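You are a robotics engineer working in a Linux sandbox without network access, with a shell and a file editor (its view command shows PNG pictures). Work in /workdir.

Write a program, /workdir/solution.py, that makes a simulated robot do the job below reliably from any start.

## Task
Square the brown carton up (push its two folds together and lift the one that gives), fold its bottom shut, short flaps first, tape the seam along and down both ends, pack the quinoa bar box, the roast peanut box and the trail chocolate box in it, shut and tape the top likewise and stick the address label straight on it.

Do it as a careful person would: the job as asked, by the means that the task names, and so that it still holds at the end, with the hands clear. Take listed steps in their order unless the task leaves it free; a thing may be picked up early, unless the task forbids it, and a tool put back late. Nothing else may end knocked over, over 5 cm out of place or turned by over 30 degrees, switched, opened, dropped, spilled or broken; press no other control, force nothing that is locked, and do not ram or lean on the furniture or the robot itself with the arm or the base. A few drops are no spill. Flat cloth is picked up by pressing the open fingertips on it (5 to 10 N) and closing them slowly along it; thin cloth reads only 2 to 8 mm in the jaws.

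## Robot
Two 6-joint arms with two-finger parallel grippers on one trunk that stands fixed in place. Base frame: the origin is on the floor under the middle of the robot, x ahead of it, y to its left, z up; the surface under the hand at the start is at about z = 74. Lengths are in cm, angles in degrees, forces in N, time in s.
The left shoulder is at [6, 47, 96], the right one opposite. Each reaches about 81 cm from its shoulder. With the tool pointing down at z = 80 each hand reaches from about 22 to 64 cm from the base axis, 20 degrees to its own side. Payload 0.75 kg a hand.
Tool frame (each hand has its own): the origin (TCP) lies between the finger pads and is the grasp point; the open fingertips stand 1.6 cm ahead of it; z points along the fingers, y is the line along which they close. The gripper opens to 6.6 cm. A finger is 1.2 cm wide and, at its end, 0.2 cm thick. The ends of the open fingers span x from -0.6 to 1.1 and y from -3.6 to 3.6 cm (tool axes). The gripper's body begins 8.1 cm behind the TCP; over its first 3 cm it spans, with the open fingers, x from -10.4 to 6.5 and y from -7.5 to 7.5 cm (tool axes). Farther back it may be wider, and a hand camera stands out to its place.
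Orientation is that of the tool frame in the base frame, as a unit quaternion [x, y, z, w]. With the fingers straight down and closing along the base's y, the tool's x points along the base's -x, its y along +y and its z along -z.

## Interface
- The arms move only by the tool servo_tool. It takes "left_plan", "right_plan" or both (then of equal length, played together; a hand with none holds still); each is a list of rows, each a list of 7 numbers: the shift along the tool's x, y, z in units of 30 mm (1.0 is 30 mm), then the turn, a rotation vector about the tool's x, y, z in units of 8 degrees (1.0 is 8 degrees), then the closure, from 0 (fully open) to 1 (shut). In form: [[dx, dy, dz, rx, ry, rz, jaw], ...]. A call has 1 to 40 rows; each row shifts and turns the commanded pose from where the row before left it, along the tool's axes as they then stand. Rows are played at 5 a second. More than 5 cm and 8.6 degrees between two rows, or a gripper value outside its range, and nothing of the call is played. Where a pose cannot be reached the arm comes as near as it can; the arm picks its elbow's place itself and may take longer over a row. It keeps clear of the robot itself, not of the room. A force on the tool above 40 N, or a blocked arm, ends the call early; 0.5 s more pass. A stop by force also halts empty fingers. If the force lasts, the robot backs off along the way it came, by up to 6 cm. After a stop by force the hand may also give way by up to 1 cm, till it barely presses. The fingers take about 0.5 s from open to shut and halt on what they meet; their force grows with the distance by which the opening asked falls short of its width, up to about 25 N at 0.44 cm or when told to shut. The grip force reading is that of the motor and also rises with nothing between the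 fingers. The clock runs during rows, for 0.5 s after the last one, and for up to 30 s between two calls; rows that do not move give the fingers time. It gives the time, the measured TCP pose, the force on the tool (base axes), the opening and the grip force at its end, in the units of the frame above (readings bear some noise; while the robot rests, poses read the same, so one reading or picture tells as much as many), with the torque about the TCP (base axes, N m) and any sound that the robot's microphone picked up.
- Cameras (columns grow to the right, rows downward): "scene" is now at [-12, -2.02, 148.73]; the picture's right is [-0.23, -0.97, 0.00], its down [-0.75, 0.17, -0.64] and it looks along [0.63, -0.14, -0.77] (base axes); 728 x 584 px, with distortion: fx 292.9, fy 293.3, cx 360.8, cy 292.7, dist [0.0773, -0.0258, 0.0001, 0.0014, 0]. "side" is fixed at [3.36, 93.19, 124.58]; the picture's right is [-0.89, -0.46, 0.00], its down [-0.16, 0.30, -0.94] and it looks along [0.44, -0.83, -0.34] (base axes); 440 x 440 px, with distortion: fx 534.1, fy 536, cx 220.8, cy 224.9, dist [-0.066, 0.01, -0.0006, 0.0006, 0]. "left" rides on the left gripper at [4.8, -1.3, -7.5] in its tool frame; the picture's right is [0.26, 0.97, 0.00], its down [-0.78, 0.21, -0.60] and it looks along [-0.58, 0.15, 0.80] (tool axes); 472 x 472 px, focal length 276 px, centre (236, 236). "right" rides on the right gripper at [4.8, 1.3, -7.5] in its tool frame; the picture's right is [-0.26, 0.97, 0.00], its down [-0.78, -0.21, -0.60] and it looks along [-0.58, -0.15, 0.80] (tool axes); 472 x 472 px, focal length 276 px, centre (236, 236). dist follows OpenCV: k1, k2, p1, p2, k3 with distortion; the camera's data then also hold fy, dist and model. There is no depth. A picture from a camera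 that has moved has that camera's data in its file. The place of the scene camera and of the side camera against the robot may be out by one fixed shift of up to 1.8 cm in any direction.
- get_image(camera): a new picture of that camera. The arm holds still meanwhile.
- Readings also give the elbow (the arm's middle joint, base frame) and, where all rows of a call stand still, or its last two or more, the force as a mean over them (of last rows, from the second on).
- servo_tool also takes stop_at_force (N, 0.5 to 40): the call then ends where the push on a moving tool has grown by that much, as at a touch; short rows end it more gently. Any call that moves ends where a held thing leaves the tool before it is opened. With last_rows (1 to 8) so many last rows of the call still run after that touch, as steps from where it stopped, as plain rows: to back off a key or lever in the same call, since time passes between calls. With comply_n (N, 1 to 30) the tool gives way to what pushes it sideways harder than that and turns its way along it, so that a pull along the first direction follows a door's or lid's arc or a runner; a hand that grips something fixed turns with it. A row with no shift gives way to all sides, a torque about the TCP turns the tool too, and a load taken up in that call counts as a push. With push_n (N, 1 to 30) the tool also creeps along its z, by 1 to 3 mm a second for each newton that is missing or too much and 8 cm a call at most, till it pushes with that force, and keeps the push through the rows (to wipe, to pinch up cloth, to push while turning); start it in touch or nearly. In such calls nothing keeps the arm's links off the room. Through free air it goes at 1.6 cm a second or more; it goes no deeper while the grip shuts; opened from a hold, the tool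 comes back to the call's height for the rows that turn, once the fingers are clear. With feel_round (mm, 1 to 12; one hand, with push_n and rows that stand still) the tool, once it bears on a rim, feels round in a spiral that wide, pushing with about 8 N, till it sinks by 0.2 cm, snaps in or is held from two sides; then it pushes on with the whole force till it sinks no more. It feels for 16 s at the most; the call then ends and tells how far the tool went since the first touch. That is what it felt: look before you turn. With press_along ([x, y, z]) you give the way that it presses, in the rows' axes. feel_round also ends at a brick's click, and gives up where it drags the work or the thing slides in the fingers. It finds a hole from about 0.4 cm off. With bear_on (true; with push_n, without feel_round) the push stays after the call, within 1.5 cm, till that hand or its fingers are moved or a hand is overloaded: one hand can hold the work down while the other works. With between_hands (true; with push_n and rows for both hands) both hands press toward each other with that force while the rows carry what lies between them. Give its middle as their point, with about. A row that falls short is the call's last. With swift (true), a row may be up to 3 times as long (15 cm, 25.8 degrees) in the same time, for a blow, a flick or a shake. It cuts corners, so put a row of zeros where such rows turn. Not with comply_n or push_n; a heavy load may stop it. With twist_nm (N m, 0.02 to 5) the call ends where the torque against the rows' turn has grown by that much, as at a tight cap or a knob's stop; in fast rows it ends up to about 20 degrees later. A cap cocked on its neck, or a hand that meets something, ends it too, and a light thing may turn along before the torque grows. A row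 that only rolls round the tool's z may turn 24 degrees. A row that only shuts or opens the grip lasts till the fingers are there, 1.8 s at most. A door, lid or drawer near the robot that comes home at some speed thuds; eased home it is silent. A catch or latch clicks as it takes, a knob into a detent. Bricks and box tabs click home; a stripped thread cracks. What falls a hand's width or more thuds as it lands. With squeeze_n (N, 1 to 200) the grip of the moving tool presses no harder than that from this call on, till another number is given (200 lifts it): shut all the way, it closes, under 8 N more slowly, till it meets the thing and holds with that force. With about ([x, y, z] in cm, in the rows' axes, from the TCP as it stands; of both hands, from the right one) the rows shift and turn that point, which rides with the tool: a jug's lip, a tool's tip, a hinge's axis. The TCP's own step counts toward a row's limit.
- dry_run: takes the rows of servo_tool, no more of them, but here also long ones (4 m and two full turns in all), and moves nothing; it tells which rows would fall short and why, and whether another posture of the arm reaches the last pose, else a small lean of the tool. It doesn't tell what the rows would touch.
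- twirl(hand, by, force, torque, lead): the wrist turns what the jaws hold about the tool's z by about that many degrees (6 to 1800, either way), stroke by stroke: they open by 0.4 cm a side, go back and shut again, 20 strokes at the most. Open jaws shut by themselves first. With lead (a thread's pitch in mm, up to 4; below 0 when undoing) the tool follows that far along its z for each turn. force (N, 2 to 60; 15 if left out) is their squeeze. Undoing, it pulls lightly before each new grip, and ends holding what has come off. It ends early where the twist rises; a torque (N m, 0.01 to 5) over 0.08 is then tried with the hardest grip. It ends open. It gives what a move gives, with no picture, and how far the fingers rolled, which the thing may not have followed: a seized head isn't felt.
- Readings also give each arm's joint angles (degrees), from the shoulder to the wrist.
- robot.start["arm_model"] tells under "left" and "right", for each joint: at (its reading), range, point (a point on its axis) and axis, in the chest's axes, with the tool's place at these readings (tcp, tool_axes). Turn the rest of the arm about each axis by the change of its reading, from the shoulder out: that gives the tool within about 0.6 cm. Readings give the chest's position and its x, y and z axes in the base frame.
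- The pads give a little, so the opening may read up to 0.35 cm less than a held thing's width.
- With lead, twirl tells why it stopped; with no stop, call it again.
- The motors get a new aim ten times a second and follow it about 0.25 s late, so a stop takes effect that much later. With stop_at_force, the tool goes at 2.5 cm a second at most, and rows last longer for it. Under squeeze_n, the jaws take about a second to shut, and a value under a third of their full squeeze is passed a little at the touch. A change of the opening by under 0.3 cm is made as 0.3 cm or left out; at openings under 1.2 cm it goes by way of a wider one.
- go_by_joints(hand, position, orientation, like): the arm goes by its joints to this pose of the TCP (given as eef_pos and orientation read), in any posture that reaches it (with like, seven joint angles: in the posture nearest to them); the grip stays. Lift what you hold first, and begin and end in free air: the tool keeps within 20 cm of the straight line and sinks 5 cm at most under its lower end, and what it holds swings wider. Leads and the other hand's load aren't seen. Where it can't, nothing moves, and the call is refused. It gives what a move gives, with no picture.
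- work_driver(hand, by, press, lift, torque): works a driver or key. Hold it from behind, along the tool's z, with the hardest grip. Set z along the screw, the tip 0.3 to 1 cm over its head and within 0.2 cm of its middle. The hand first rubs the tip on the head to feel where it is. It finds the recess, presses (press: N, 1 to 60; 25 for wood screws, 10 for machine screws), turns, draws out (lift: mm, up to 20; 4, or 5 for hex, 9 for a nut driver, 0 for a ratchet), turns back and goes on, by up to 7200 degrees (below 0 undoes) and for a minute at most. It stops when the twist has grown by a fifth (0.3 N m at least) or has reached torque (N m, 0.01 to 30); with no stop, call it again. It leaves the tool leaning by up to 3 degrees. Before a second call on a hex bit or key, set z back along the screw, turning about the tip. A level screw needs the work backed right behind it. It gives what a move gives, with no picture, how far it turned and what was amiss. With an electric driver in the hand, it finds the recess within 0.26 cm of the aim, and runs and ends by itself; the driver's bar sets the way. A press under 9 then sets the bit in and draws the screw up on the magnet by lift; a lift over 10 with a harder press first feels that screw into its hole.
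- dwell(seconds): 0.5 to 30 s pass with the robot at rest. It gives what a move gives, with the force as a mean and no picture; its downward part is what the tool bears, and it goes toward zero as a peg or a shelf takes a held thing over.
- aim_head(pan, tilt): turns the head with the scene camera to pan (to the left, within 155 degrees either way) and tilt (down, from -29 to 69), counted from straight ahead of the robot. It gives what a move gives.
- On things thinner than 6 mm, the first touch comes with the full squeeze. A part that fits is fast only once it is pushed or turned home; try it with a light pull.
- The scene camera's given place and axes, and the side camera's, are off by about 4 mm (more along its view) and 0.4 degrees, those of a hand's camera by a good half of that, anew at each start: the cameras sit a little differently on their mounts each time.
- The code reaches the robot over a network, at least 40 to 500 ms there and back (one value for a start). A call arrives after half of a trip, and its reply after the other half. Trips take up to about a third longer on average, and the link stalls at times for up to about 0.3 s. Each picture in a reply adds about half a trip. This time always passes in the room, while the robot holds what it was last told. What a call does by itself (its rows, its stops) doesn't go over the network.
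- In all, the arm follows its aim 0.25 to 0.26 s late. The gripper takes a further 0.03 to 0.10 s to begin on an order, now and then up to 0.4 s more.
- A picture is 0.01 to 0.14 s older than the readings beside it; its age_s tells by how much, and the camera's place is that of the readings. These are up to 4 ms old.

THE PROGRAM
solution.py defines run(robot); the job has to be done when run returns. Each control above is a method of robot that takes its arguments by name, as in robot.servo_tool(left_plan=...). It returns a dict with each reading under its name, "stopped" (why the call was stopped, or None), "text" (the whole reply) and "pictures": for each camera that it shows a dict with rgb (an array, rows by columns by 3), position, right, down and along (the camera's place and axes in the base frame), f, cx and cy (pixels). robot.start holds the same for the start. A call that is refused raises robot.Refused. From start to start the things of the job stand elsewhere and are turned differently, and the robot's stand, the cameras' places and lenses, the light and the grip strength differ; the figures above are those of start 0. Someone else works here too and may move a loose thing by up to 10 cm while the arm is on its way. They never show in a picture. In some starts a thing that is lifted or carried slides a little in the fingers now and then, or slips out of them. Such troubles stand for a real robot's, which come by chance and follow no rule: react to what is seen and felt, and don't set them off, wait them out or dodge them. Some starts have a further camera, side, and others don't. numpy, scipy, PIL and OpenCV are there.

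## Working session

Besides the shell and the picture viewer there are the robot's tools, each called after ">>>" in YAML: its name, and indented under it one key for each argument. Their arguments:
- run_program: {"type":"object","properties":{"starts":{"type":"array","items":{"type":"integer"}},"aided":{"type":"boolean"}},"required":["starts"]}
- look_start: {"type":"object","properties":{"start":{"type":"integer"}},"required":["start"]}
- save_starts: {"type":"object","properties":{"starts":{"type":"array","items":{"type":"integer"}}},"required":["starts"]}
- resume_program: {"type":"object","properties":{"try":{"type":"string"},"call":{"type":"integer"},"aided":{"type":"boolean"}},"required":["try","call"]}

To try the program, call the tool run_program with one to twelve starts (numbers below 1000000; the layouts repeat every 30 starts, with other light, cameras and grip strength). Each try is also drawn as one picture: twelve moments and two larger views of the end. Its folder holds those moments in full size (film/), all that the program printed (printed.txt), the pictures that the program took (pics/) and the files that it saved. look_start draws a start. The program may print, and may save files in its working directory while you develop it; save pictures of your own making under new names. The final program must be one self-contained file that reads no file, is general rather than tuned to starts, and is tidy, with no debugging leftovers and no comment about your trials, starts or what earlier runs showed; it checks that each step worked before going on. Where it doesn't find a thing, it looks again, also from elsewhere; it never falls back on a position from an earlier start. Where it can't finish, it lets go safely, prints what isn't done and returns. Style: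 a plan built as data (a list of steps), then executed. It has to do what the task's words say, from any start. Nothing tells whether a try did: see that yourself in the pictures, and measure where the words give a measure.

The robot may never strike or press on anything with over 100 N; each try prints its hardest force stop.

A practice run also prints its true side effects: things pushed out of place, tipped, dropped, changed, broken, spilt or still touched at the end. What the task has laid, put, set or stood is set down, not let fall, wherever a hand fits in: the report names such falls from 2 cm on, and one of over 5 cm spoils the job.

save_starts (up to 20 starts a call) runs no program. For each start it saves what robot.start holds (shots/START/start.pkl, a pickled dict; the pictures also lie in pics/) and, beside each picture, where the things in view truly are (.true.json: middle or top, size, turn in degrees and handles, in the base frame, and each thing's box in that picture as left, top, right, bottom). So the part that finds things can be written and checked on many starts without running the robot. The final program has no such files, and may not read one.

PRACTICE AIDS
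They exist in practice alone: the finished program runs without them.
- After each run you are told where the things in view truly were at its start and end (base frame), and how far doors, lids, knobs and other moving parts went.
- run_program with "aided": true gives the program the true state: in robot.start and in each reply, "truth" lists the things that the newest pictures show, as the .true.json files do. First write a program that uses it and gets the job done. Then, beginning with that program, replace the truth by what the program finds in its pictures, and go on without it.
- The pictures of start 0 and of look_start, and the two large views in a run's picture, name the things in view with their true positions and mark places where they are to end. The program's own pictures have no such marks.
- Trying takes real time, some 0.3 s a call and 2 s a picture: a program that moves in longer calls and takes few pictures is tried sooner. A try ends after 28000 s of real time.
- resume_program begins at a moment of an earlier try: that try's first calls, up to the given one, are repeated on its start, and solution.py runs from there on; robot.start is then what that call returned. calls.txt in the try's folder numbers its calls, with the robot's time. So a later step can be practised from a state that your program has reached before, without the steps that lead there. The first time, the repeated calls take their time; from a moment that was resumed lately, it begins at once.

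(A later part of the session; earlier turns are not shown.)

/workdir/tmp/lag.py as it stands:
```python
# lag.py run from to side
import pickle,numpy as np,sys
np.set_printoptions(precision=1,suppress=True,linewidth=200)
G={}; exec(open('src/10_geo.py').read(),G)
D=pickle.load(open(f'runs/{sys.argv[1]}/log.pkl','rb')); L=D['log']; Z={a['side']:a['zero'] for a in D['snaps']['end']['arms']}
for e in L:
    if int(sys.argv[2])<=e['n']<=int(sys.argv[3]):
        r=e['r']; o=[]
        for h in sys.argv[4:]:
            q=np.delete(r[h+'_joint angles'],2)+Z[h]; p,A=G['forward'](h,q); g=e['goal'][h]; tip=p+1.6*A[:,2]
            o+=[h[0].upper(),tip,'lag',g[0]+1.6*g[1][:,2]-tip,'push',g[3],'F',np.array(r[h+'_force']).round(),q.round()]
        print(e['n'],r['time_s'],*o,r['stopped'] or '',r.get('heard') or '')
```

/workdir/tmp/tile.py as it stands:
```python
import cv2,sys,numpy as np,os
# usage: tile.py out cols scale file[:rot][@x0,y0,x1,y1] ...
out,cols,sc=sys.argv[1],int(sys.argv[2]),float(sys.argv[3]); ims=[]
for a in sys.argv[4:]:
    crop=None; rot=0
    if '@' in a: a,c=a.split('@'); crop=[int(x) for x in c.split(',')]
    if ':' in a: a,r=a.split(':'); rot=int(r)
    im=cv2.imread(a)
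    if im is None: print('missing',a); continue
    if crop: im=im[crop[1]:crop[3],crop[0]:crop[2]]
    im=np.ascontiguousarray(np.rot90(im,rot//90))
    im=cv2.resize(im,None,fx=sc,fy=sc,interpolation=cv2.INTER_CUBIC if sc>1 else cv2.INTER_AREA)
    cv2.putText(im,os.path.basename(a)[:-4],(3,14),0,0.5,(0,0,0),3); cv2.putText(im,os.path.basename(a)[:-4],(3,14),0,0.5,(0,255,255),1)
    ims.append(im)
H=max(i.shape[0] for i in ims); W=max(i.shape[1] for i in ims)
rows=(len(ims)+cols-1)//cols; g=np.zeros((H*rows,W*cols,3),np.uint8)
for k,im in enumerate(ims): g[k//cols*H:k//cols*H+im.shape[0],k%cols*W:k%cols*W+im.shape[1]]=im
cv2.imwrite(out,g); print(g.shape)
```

```bash
cd /workdir && cut -c1-260 runs/070_start0/notes.txt | head -90; python3 tmp/lag.py 070_start0 196 220 left right | sed -E 's/\[[-0-9. ]+\] R/R/; s/\[[-0-9. ]+\] *$//' | cut -c1-250
```

```text
#194 -- 9 fold the bottom's long flaps
#195 carton [ 37.3 -14.4  86.5] yaw -44 wall 86 q 0.57 [ 3.  0. 92. 30.] T [31.2, -19.5, 86.6] -44.0 90
#218   hold L lag[ 2.3  1.1 -0.3] F[-2. -2. 12.] R lag[-0.  -0.1 -0. ] F[ 0. -0.  1.] T [33.4, -19.0, 86.6] -43.0 90 fb=90 bb=87 lb=90 rb=90 lw=91 bt=8
#222 carton [ 42.5 -10.7  86.5] yaw -43 wall 90 q 0.58 [53. 52. 91. 88.] T [36.7, -16.1, 86.6] -43.0 90
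#222 -- 10 tape the bottom
#223 carton [ 42.5 -10.7  86.5] yaw -43 wall 90 q 0.58 [53. 52. 92. 88.] T [36.7, -16.1, 86.6] -43.0 90
#226 carton [ 42.1 -11.1  86.5] yaw -42 wall 90 q 0.47 [90. 90. 90. 90.] T [36.4, -16.5, 86.6] -43.0 90 lb=90 bb=90 fb=90 lw=91
#236    (-13.8, 3.0, -25.0, -90.0)  roller [-15.2  -0.4   3.8] true [-15.1   2.9   4.4] [-8. -0. -8.] 2.18 
#237    gauge [-0.3  0.7  3. ] q 15
#237 carton [ 42.1 -11.1  86.5] yaw -43 wall 90 q 0.47 [90. 90. 90. 90.] T [36.4, -16.5, 86.6] -43.0 90 lb=90 bb=90 fb=90 lw=91
#239    (-13.3, -3.8, -25.0, -90.0)  roller [-14.8  -0.5  -3.3] true [-13.7  -0.3  -2.6] [-1.  1. -3.] 2.18 
#241    (-11.3, -3.8, -25.0, -90.0, 5.0)  roller [-13.   -0.3  -3.6] true [-12.  -0.  -3.] [10. -3. -3.] 2.18 rip
#243    (-11.3, -0.5, -25.0, -90.0)  roller [-13.   -0.6   0.2] true [-11.8  -1.4   0.5] [ 6.  1. -4.] 2.18 rip, rip
#245    (-11.7, 1.8, -12.5, -90.0)  roller [-12.9  -0.5   2.3] true [-11.6  -1.1   2.5] [ 6.  2. -4.] 2.18 
#248    (-10.4, 0.8, 0.0)  roller [-10.2  -0.2   2.6] true [-9.  -1.   2.6] [ 6.  2. -2.] 2.18 
#249    gauge [ 0.4 -0.4 -1. ] q 13
#249 carton [ 42.1 -11.1  86.5] yaw -43 wall 90 q 0.44 [90. 90. 90. 90.] T [36.4, -16.5, 86.6] -43.0 90 lb=90 bb=90 fb=90 lw=91
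#252    (-10.4, 0.8, 0.0)  roller [-10.5   0.    2.9] true [-9.5  0.3  3.4] [-4. -1. -6.] 2.18 
#254    (-10.4, 0.0, 0.0, 0.0, 12.0)  roller [-10.5   0.5   0.7] true [-9.6  0.8  1.2] [ 1. -1.  4.] 2.18 rip
#256    (-7.9, 0.0, 2.4, 0.0, 12.0)  roller [-8.2  0.5  0.7] true [-7.2  0.8  1.2] [4. 1. 4.] 2.18 rip
#258    (-5.4, 0.0, 5.3, 0.0, 12.0)  roller [-5.5  0.1  0.8] true [-4.3  0.4  1.2] [4. 2. 3.] 2.18 rip
#260    (-2.9, 0.0, 8.2, 0.0, 12.0)  roller [-2.8  0.2  0.8] true [-1.6  0.4  1.2] [4. 2. 3.] 2.18 rip
#262    gauge [ 0.  -0.2 -0.2] q 12
#262 carton [ 42.3 -11.1  86.5] yaw -44 wall 90 q 0.52 [90. 90. 90. 90.] T [36.4, -16.4, 86.6] -43.0 90 bb=90 lb=90 fb=90 lw=91
#264    (-0.2, 0.0, 12.8, 0.0, 12.0)  roller [-0.1 -0.1  0.7] true [0.7 0.4 1.3] [-3. -3. -0.] 2.18 rip, rip
#266    (2.5, 0.0, 17.4, 0.0, 12.0)  roller [ 2.5 -0.   0.8] true [3.4 0.3 1.2] [-2. -4.  0.] 2.18 rip
#268    (5.2, 0.0, 23.8, 0.0, 12.0)  roller [ 5.5 -0.1  0.8] true [6.4 0.4 1.3] [-1. -4. -1.] 2.18 rip, rip
#270    (7.9, 0.0, 32.5, 0.0, 12.0)  roller [ 7.8 -0.1  0.8] true [9.  0.2 1.1] [-1. -4. -1.] 2.18 rip
#272    (10.6, 0.0, 40.8, 0.0, 12.0)  roller [11.7 -0.1  0.2] true [13.1  0.3  0.3] [-1. -4. -6.] 2.18 rip
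#274    (12.5, 0.0, 50.0)  roller [12.1 -0.6  2. ] true [13.2 -0.1  2.3] [ 0. -6. -6.] 2.18 
#277    (12.2, 0.2, 56.0, 90.0)  roller [13.4 -0.4  1.1] true [14.5  0.1  1.3] [-1.  2. -2.] 2.18 
#279    (11.8, -1.0, 62.0, 90.0)  roller [13.1 -0.3  0.3] true [14.3  0.   0.3] [ 0. -3. -4.] 2.18 
#281    (11.3, -1.0, 62.0, 90.0)  roller [12.8 -0.5  0.2] true [13.8 -0.1  0.5] [ 1. -5. -3.] 2.18 
#283    (11.3, -3.1, 62.0, 90.0, 14.0)  roller [ 6.5 -1.1  0.2] true [ 7.1 -0.7  1.2] [ 0. -2. -0.] 2.27 snap, rip
#285    (11.8, -1.0, 62.0, 90.0)  roller [13.4 -0.4 -0.4] true [14.5 -0.4 -0.3] [-1.  2. -6.] 2.18 rip
#287    (11.3, -1.0, 62.0, 90.0)  roller [12.8 -0.4 -1.2] true [14.  -0.5 -1.1] [-0.  9. -5.] 2.18 
#289    (11.3, -3.1, 62.0, 90.0, 16.0)  roller [10.7 -0.9 -2.8] true [13.4 -0.9 -4.2] [-6.  5. -7.] 2.37 rip, rip
#291    (11.8, -3.3, 40.0, 90.0)  roller [13.5 -0.5 -2.5] true [16.6 -0.5 -3.1] [-1. -5. -4.] 2.34 snap
#293    (0.0, 8.0, 10.0)  roller [-0.  -0.4  9.9] true [ 2.4 -1.3 10.4] [ 1.  2. -4.] 2.27 
#304 carton [ 42.4 -11.   86.5] yaw -44 wall 90 q 0.47 [90. 90. 90. 90.] T [36.6, -16.4, 86.6] -43.0 90
#305 taped [1 1 1 1 1 1 1 1 1 1 1 1 1 1]
#307 taped [1 1]
#307 TROUBLE the right arm cannot reach that far [('carry_out', 'action(job, *arguments)'), ('check_tape', 'self.withdraw(arm)'), ('withdraw', 'self.body.move({arm: self.route(arm, rests[arm]) for arm in ')] L lag[ 0.3  0.1 -0.1] F[ 3. -0.  1.] R lag[0. 0. 0.]
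#308 TROUBLE the right arm cannot reach that far [('steps', 't = carry_out(job, actions)'), ('carry_out', 'job.retreat()'), ('retreat', 'body.move({arm: [arm.pose] for arm in body.arms}, free=False')] L lag[ 0.3  0.1 -0.1] F[ 3. -0.  1.] R lag[0. 0. 0.] F[-6. 
#309 TROUBLE the right arm cannot reach that far [('steps', 't = carry_out(job, actions)'), ('carry_out', 'job.retreat()'), ('retreat', 'body.move({arm: [arm.pose] for arm in body.arms}, free=False')] L lag[ 0.3  0.1 -0.1] F[ 3. -0.  1.] R lag[0. 0. 0.] F[-6. 
#310 TROUBLE the right arm cannot reach that far [('steps', 't = carry_out(job, actions)'), ('carry_out', 'job.retreat()'), ('retreat', 'body.move({arm: [arm.pose] for arm in body.arms}, free=False')] L lag[ 0.3  0.1 -0.1] F[ 3. -0.  1.] R lag[0. 0. 0.] F[-6. 
#312 carton [ 42.4 -11.   86.5] yaw -44 wall 90 q 0.49 [90. 90. 90. 90.] T [36.6, -16.4, 86.6] -43.0 90 rw=91 rb=90 fb=90 bb=90 lb=90
#315 carton [ 42.4 -11.4  86.5] yaw -43 wall 90 q 0.42 [90. 90. 90. 90.] T [36.7, -16.7, 86.6] -43.0 90 lb=90 bb=90 fb=90 lw=91 rw=91 rb=90
#320 TROUBLE the right arm cannot reach that far [('find_gun', 'self.things["gun"] = self.seek("tape gun", lambda view: fit_'), ('seek', 'self.body.go(arm, *self.route(arm, Pose(MIRROR[arm.side] @ v'), ('go', 'self.move({arm: path}, **options)')] L lag[-0.   0
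#321 TROUBLE the right arm cannot reach that far [('steps', 't = carry_out(job, actions)'), ('carry_out', 'job.retreat()'), ('retreat', 'body.move({arm: [arm.pose] for arm in body.arms}, free=False')] L lag[-0.   0.2 -0.2] F[ 2. -1.  2.] R lag[0. 0. 0.] F[-6. 
#322 TROUBLE the right arm cannot reach that far [('steps', 't = carry_out(job, actions)'), ('carry_out', 'job.retreat()'), ('retreat', 'body.move({arm: [arm.pose] for arm in body.arms}, free=False')] L lag[-0.   0.2 -0.2] F[ 2. -1.  2.] R lag[0. 0. 0.] F[-6. 
#323 TROUBLE the right arm cannot reach that far [('steps', 't = carry_out(job, actions)'), ('carry_out', 'job.retreat()'), ('retreat', 'body.move({arm: [arm.pose] for arm in body.arms}, free=False')] L lag[-0.   0.2 -0.2] F[ 2. -1.  2.] R lag[0. 0. 0.] F[-6. 
#325 carton [40.6 -5.6 86.5] yaw -40 wall 90 q 0.48 [90. 90. 90. 90.] T [35.3, -11.2, 86.6] -40.0 90 rw=91 rb=90 fb=90 bb=90 lb=90
#328 carton [40.6 -6.  86.5] yaw -41 wall 90 q 0.42 [90. 90. 90. 90.] T [35.2, -11.7, 86.6] -40.0 90 lb=90 bb=90 fb=90 lw=91 rb=90 rw=91
#333 TROUBLE the right arm cannot reach that far [('find_gun', 'self.things["gun"] = self.seek("tape gun", lambda view: fit_'), ('seek', 'self.body.go(arm, *self.route(arm, Pose(MIRROR[arm.side] @ v'), ('go', 'self.move({arm: path}, **options)')] L lag[ 0.1  0
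#334 TROUBLE the right arm cannot reach that far [('steps', 't = carry_out(job, actions)'), ('carry_out', 'job.retreat()'), ('retreat', 'body.move({arm: [arm.pose] for arm in body.arms}, free=False')] L lag[ 0.1  0.  -0.3] F[ 2. -0.  2.] R lag[0. 0. 0.] F[-6. 
#335 TROUBLE the right arm cannot reach that far [('steps', 't = carry_out(job, actions)'), ('carry_out', 'job.retreat()'), ('retreat', 'body.move({arm: [arm.pose] for arm in body.arms}, free=False')] L lag[ 0.1  0.  -0.3] F[ 2. -0.  2.] R lag[0. 0. 0.] F[-6. 
#336 TROUBLE the right arm cannot reach that far [('steps', 't = carry_out(job, actions)'), ('carry_out', 'job.retreat()'), ('retreat', 'body.move({arm: [arm.pose] for arm in body.arms}, free=False')] L lag[ 0.1  0.  -0.3] F[ 2. -0.  2.] R lag[0. 0. 0.] F[-6. 
#338 carton [39.2 -2.5 86.5] yaw -44 wall 90 q 0.43 [90. 90. 90. 90.] T [33.6, -7.9, 86.6] -44.0 90 rw=91 rb=90 fb=90 bb=90
#341 carton [39.3 -2.9 86.5] yaw -43 wall 90 q 0.33 [90. 90. 90. 90.] T [33.6, -8.3, 86.6] -44.0 90 lb=90 fb=90 bb=90 lw=91 rb=90 rw=91
#346 TROUBLE the right arm cannot reach that far [('find_gun', 'self.things["gun"] = self.seek("tape gun", lambda view: fit_'), ('seek', 'self.body.go(arm, *self.route(arm, Pose(MIRROR[arm.side] @ v'), ('go', 'self.move({arm: path}, **options)')] L lag[0.3 0. 
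#347 TROUBLE the right arm cannot reach that far [('steps', 't = carry_out(job, actions)'), ('carry_out', 'job.retreat()'), ('retreat', 'body.move({arm: [arm.pose] for arm in body.arms}, free=False')] L lag[0.3 0.  0. ] F[ 2. -1.  2.] R lag[0. 0. 0.] F[-6. -2.
#348 TROUBLE the right arm cannot reach that far [('steps', 't = carry_out(job, actions)'), ('carry_out', 'job.retreat()'), ('retreat', 'body.move({arm: [arm.pose] for arm in body.arms}, free=False')] L lag[0.3 0.  0. ] F[ 2. -1.  2.] R lag[0. 0. 0.] F[-6. -2.
#349 TROUBLE the right arm cannot reach that far [('steps', 't = carry_out(job, actions)'), ('carry_out', 'job.retreat()'), ('retreat', 'body.move({arm: [arm.pose] for arm in body.arms}, free=False')] L lag[0.3 0.  0. ] F[ 2. -1.  2.] R lag[0. 0. 0.] F[-6. -2.
196 579.3 L [45.1 -6.6 97.4] lag [-0.   0.1  0.1] push [0. 0. 0.] F [-2.  2.  0.] R [ 28.8 -23.2  94.3] lag [0.  0.1 0.1] push [0. 0. 0.] F [0. 0. 2.] 
197 581.8 L [43.  -8.6 94.5] lag [-0.1 -0.   0. ] push [0. 0. 0.] F [ 5. -3. -1.] R [ 31.  -21.   94.4] lag [-0.2 -0.   0. ] push [0. 0. 0.] F [-2. -2.  0.] 
198 583.0 L [42.8 -8.7 94.3] lag [0.2 0.1 0.2] push [-3.4 -3.5  0. ] F [ 6. -1. -0.] R [ 31.5 -20.4  94.9] lag [-0.1 -0.1 -0.3] push [ 3.4  3.5 -2.3] F [-2. -4. -2.] 
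199 584.0 L [43.  -8.5 94.3] lag [-0.1 -0.1  0.2] push [-3.3 -3.4  0. ] F [ 8. -1. -0.] R [ 31.9 -19.9  94.8] lag [-0.  -0.  -0.2] push [ 3.3  3.4 -3.1] F [-6. -6.  2.] 
200 585.1 L [43.1 -8.4 94.3] lag [-0.2 -0.2  0.2] push [-3.  -3.1  0. ] F [ 5.  2. -2.] R [ 32.6 -19.4  94.2] lag [-0.2 -0.   0.2] push [ 3.   3.1 -3.8] F [-6. -7.  3.] 
201 586.1 L [43.1 -8.4 94.3] lag [-0.2 -0.2  0.2] push [-2.7 -2.7  0. ] F [ 5.  2. -2.] R [ 33.  -19.1  94.1] lag [-0.3 -0.  -0.1] push [ 2.8  2.8 -4.5] F [-5. -6.  3.] 
202 587.2 L [43.1 -8.4 94.6] lag [-0.2 -0.2 -0.1] push [-2.2 -2.3  0. ] F [ 9. -2. -0.] R [ 33.3 -18.8  93.8] lag [-0.3 -0.  -0.3] push [ 2.4  2.5 -5.1] F [-4. -6.  4.] 
203 588.2 L [42.8 -8.7 94.7] lag [ 0.1  0.  -0.2] push [-1.7 -1.8  0. ] F [ 7. -2. -2.] R [ 33.6 -18.5  92.8] lag [-0.3 -0.  -0.2] push [ 1.9  2.  -5.6] F [ 1. -2.  8.] 
204 589.3 L [42.7 -8.7 94.6] lag [ 0.2  0.1 -0.1] push [-1.2 -1.2  0. ] F [ 2. -0. -2.] R [ 33.8 -18.3  91.9] lag [-0.3  0.  -0.2] push [ 1.4  1.4 -6. ] F [ 1. -2.  9.] 
205 590.4 L [42.8 -8.6 94.5] lag [ 0.1 -0.   0. ] push [-0.6 -0.6  0. ] F [ 6. -2. -1.] R [ 33.7 -18.2  90.6] lag [-0.1  0.   0.1] push [ 0.7  0.7 -6.2] F [ 3. -1.  8.] 
206 591.4 L [42.9 -8.7 94.6] lag [ 0.   0.  -0.1] push [-0. -0.  0.] F [ 4. -3. -1.] R [ 33.7 -18.1  89.8] lag [-0. -0.  0.] push [ 0.   0.  -6.2] F [3. 0. 7.] 
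207 593.7 L [42.9 -8.7 97. ] lag [0.1 0.  0.5] push [0. 0. 0.] F [ 7. -5. -1.] R [ 33.6 -18.2  89.7] lag [-0.   0.   0.1] push [  0.    0.  -11.2] F [ 1.  0. 14.] 
208 594.7 L [42.4 -9.3 96.9] lag [-0.3 -0.1  0.6] push [-3.4 -3.5 -2.3] F [2. 6. 0.] R [ 33.6 -18.2  89.8] lag [-0.  -0.   0.1] push [  3.4   3.5 -11.2] F [-4. -4.  7.] 
209 595.7 L [42.4 -9.5 96.7] lag [-1.1 -0.7  0.6] push [-3.3 -3.4 -3.1] F [2. 7. 1.] R [ 33.7 -18.1  89.8] lag [-0.1 -0.1  0.1] push [  3.3   3.4 -11.2] F [-6. -6.  7.] 
210 596.8 L [ 42.3 -10.   96.3] lag [-1.6 -1.   0.6] push [-3.  -3.1 -3.8] F [5. 6. 2.] R [ 33.8 -18.1  89.8] lag [-0.2 -0.1  0. ] push [  3.    3.1 -11.2] F [-3. -4.  5.] 
211 597.9 L [ 41.4 -10.7  96.4] lag [-1.2 -0.7 -0.1] push [-2.8 -2.8 -4.5] F [ 5. 10.  1.] R [ 33.7 -18.1  89.8] lag [-0.1 -0.   0.1] push [  2.7   2.7 -11.2] F [-3. -4.  8.] 
212 599.0 L [ 40.8 -11.3  95.8] lag [-1.  -0.6 -0.3] push [-2.4 -2.5 -5.1] F [ 3. 10.  2.] R [ 33.7 -18.2  89.7] lag [-0.   0.   0.1] push [  2.2   2.3 -11.2] F [-4. -5.  8.] 
213 600.0 L [ 39.9 -11.9  94.9] lag [-0.4 -0.3 -0.1] push [-1.9 -2.  -5.6] F [3. 9. 4.] R [ 33.6 -18.2  89.8] lag [0.  0.1 0.1] push [  1.7   1.8 -11.2] F [-2. -3.  7.] 
214 600.8 L [ 39.7 -12.1  94.1] lag [-0.4 -0.3 -0.2] push [-1.4 -1.4 -6. ] F [4. 7. 5.] R [ 33.6 -18.2  89.7] lag [0.  0.  0.1] push [  1.2   1.2 -11.2] F [-4. -4.  8.] 
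215 601.7 L [ 36.  -14.   92.9] lag [3.2 1.6 0.3] push [-0.7 -0.7 -6.2] F [-5.  3.  4.] R [ 33.6 -18.2  89.7] lag [0.1 0.  0.1] push [  0.6   0.6 -11.2] F [-0.  0.  6.] 
216 602.6 L [ 35.8 -14.3  92.6] lag [ 3.4  1.8 -0.3] push [-0.  -0.  -6.2] F [-7.  4.  6.] R [ 33.8 -18.2  89.8] lag [-0.2  0.   0. ] push [  0.    0.  -11.2] F [ 0. -0.  4.] 
217 603.4 L [ 36.9 -13.6  92.6] lag [ 2.3  1.1 -0.3] push [-0.  -0.  -8.8] F [-2. -2. 12.] R [ 33.6 -18.1  89.9] lag [-0.  -0.1 -0. ] push [ 0.   0.  -8.8] F [ 0. -0.  1.] 
219 616.3 L [ 37.  -13.5  92.6] lag [ 2.2  1.1 -0.3] push [-0.  -0.  -8.8] F [-1. -2. 14.] R [ 33.6 -18.1  89.8] lag [ 0.  -0.1  0.1] push [ 0.   0.  -8.8] F [1. 2. 1.] 
220 619.1 L [ 41.1 -10.4  95.8] lag [0.4 0.3 0. ] push [0. 0. 0.] F [ 0. -2. -1.] R [ 31.3 -20.4  93.6] lag [ 0.  -0.1 -0.2] push [0. 0. 0.] F [ 3.  2. -0.] 
```

```bash
cd /workdir && python3 tmp/lag.py 070_start0 226 236 right | cut -c1-250;  python3 tmp/lag.py 070_start0 292 312 right | cut -c1-250; ls runs/070_start0 | tr '\n' ' '; python3 tmp/tile.py tmp/t.png 3 1.6 runs/070_start0/{218shold,222s,283sroll,289sroll,305s}.png@220,150,520,400 runs/070_start0/307r.png@86,60,386,310
```

```text
228 652.5 R [ 49.9 -77.2 105.9] lag [-0.1 -0.  -0. ] push [0. 0. 0.] F [-0. -1.  1.] [-41.   1. 112.  89.  16.  69.]  
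230 656.2 R [ 45.3 -71.   80.1] lag [ 0.1 -0.2  0. ] push [0. 0. 0.] F [ 0. -0.  2.] [-39.  22. 123.  89.  17.  69.]  
231 658.2 R [ 49.7 -72.4  74.9] lag [-0.1  0.3 -0.2] push [0. 0. 0.] F [-2.  0.  2.] [-36.  35. 113. 103.  15.  58.]  
232 659.4 R [ 49.7 -72.4  74.7] lag [-0.  -0.   0.1] push [0. 0. 0.] F [-4.  2.  3.] [-36.  35. 113. 102.  15.  58.]  
233 665.3 R [ 49.7 -78.  105.8] lag [-0.   0.   0.2] push [0. 0. 0.] F [ 2. -1. -5.] [-41.   1. 112.  91.  14.  69.]  
234 672.8 R [ 62.3 -26.5 110.1] lag [-0.2 -0.1 -0.9] push [0. 0. 0.] F [-7.  0. -8.] [  6.  36.  38.  44.  83. -29.]  
235 673.6 R [ 62.3 -26.6 110. ] lag [-0.2 -0.1 -0.9] push [0. 0. 0.] F [-8. -0. -8.] [  6.  36.  38.  43.  83. -29.]  
292 759.8 R [ 44.1  -9.5 119.9] lag [-0.3 -0.  -0.7] push [0. 0. 0.] F [ 1.  2. -4.] [48.  5. 68. -9. 59. -1.]  
294 762.8 R [ 44.   -9.5 119.9] lag [-0.2 -0.  -0.7] push [0. 0. 0.] F [ 1.  1. -6.] [48.  5. 68. -9. 59. -1.]  
295 768.3 R [ 44.   -9.5 119.9] lag [-0.2 -0.  -0.7] push [0. 0. 0.] F [ 0.  1. -5.] [48.  5. 68. -9. 59. -1.]  
296 777.0 R [ 56.5 -68.4 108.8] lag [-0.4  0.1 -0. ] push [0. 0. 0.] F [ 4. -4. -4.] [-31.   2. 106.  80.  20.  60.]  
297 778.8 R [ 50.2 -78.  106.1] lag [-0.5  0.1 -0. ] push [0. 0. 0.] F [ 3. -3. -4.] [-41.   2. 111.  92.  14.  68.]  
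298 782.5 R [ 49.8 -71.7  77.6] lag [-0.2 -0.4 -0.5] push [0. 0. 0.] F [-0. -0. -0.] [-35.  30. 114.  92.  14.  69.]  
299 784.1 R [ 50.2 -71.7  75.3] lag [-0.6 -0.3 -0.7] push [0. 0. 0.] F [-2.  2.  2.] [-35.  34. 113. 104.  15.  57.]  
300 787.0 R [ 45.8 -70.6  80.4] lag [-0.4 -0.5 -0.3] push [0. 0. 0.] F [ 3. -2. -3.] [-38.  21. 123.  90.  16.  70.]  
301 790.2 R [ 49.9 -77.4 106.3] lag [ 0.   0.1 -0.3] push [0. 0. 0.] F [ 0. -0. -1.] [-41.   1. 112.  86.  16.  72.]  
302 798.9 R [ 29.9 -62.  102.3] lag [0.1 0.  0.1] push [0. 0. 0.] F [ 3. -2.  1.] [-32. -14. 109.   0.  85. -33.]  
303 799.8 R [ 29.9 -62.  102.3] lag [ 0.1 -0.   0.1] push [0. 0. 0.] F [ 3. -2.  1.] [-32. -14. 109.   0.  85. -33.]  
306 808.7 R [ 56.1 -23.9  94. ] lag [-0.3  0.  -0.1] push [0. 0. 0.] F [-6. -2. -1.] [  20.   56.   21.   14.  109. -113.]  
195s.png 218shold.png 222s.png 223s.png 226s.png 227s.png 229r.png 236sroll.png 237s.png 239sroll.png 241sroll.png 243sroll.png 245sroll.png 248sroll.png 249s.png 252sroll.png 254sroll.png 256sroll.png 258sroll.png 260sroll.png 262s.png 264sroll.png 266sroll.png 268sroll.png 270sroll.png 272sroll.png 274sroll.png 277sroll.png 279sroll.png 281sroll.png 283sroll.png 285sroll.png 287sroll.png 289sroll.png 291sroll.png 293sroll.png 304s.png 305s.png 307r.png 308strouble.png 309strouble.png 310strouble.png 311strouble.png 312s.png 315s.png 316s.png 317s.png 319l.png 321strouble.png 322strouble.png 323strouble.png 324strouble.png 325s.png 328s.png 329s.png 330s.png 332l.png 334strouble.png 335strouble.png 336strouble.png 337strouble.png 338s.png 341s.png 342s.png 343s.png 345l.png 347strouble.png 348strouble.png 349strouble.png 350strouble.png calls.txt film film.png log.pkl notes.txt pics printed.txt solution.py (800, 1440, 3)
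```

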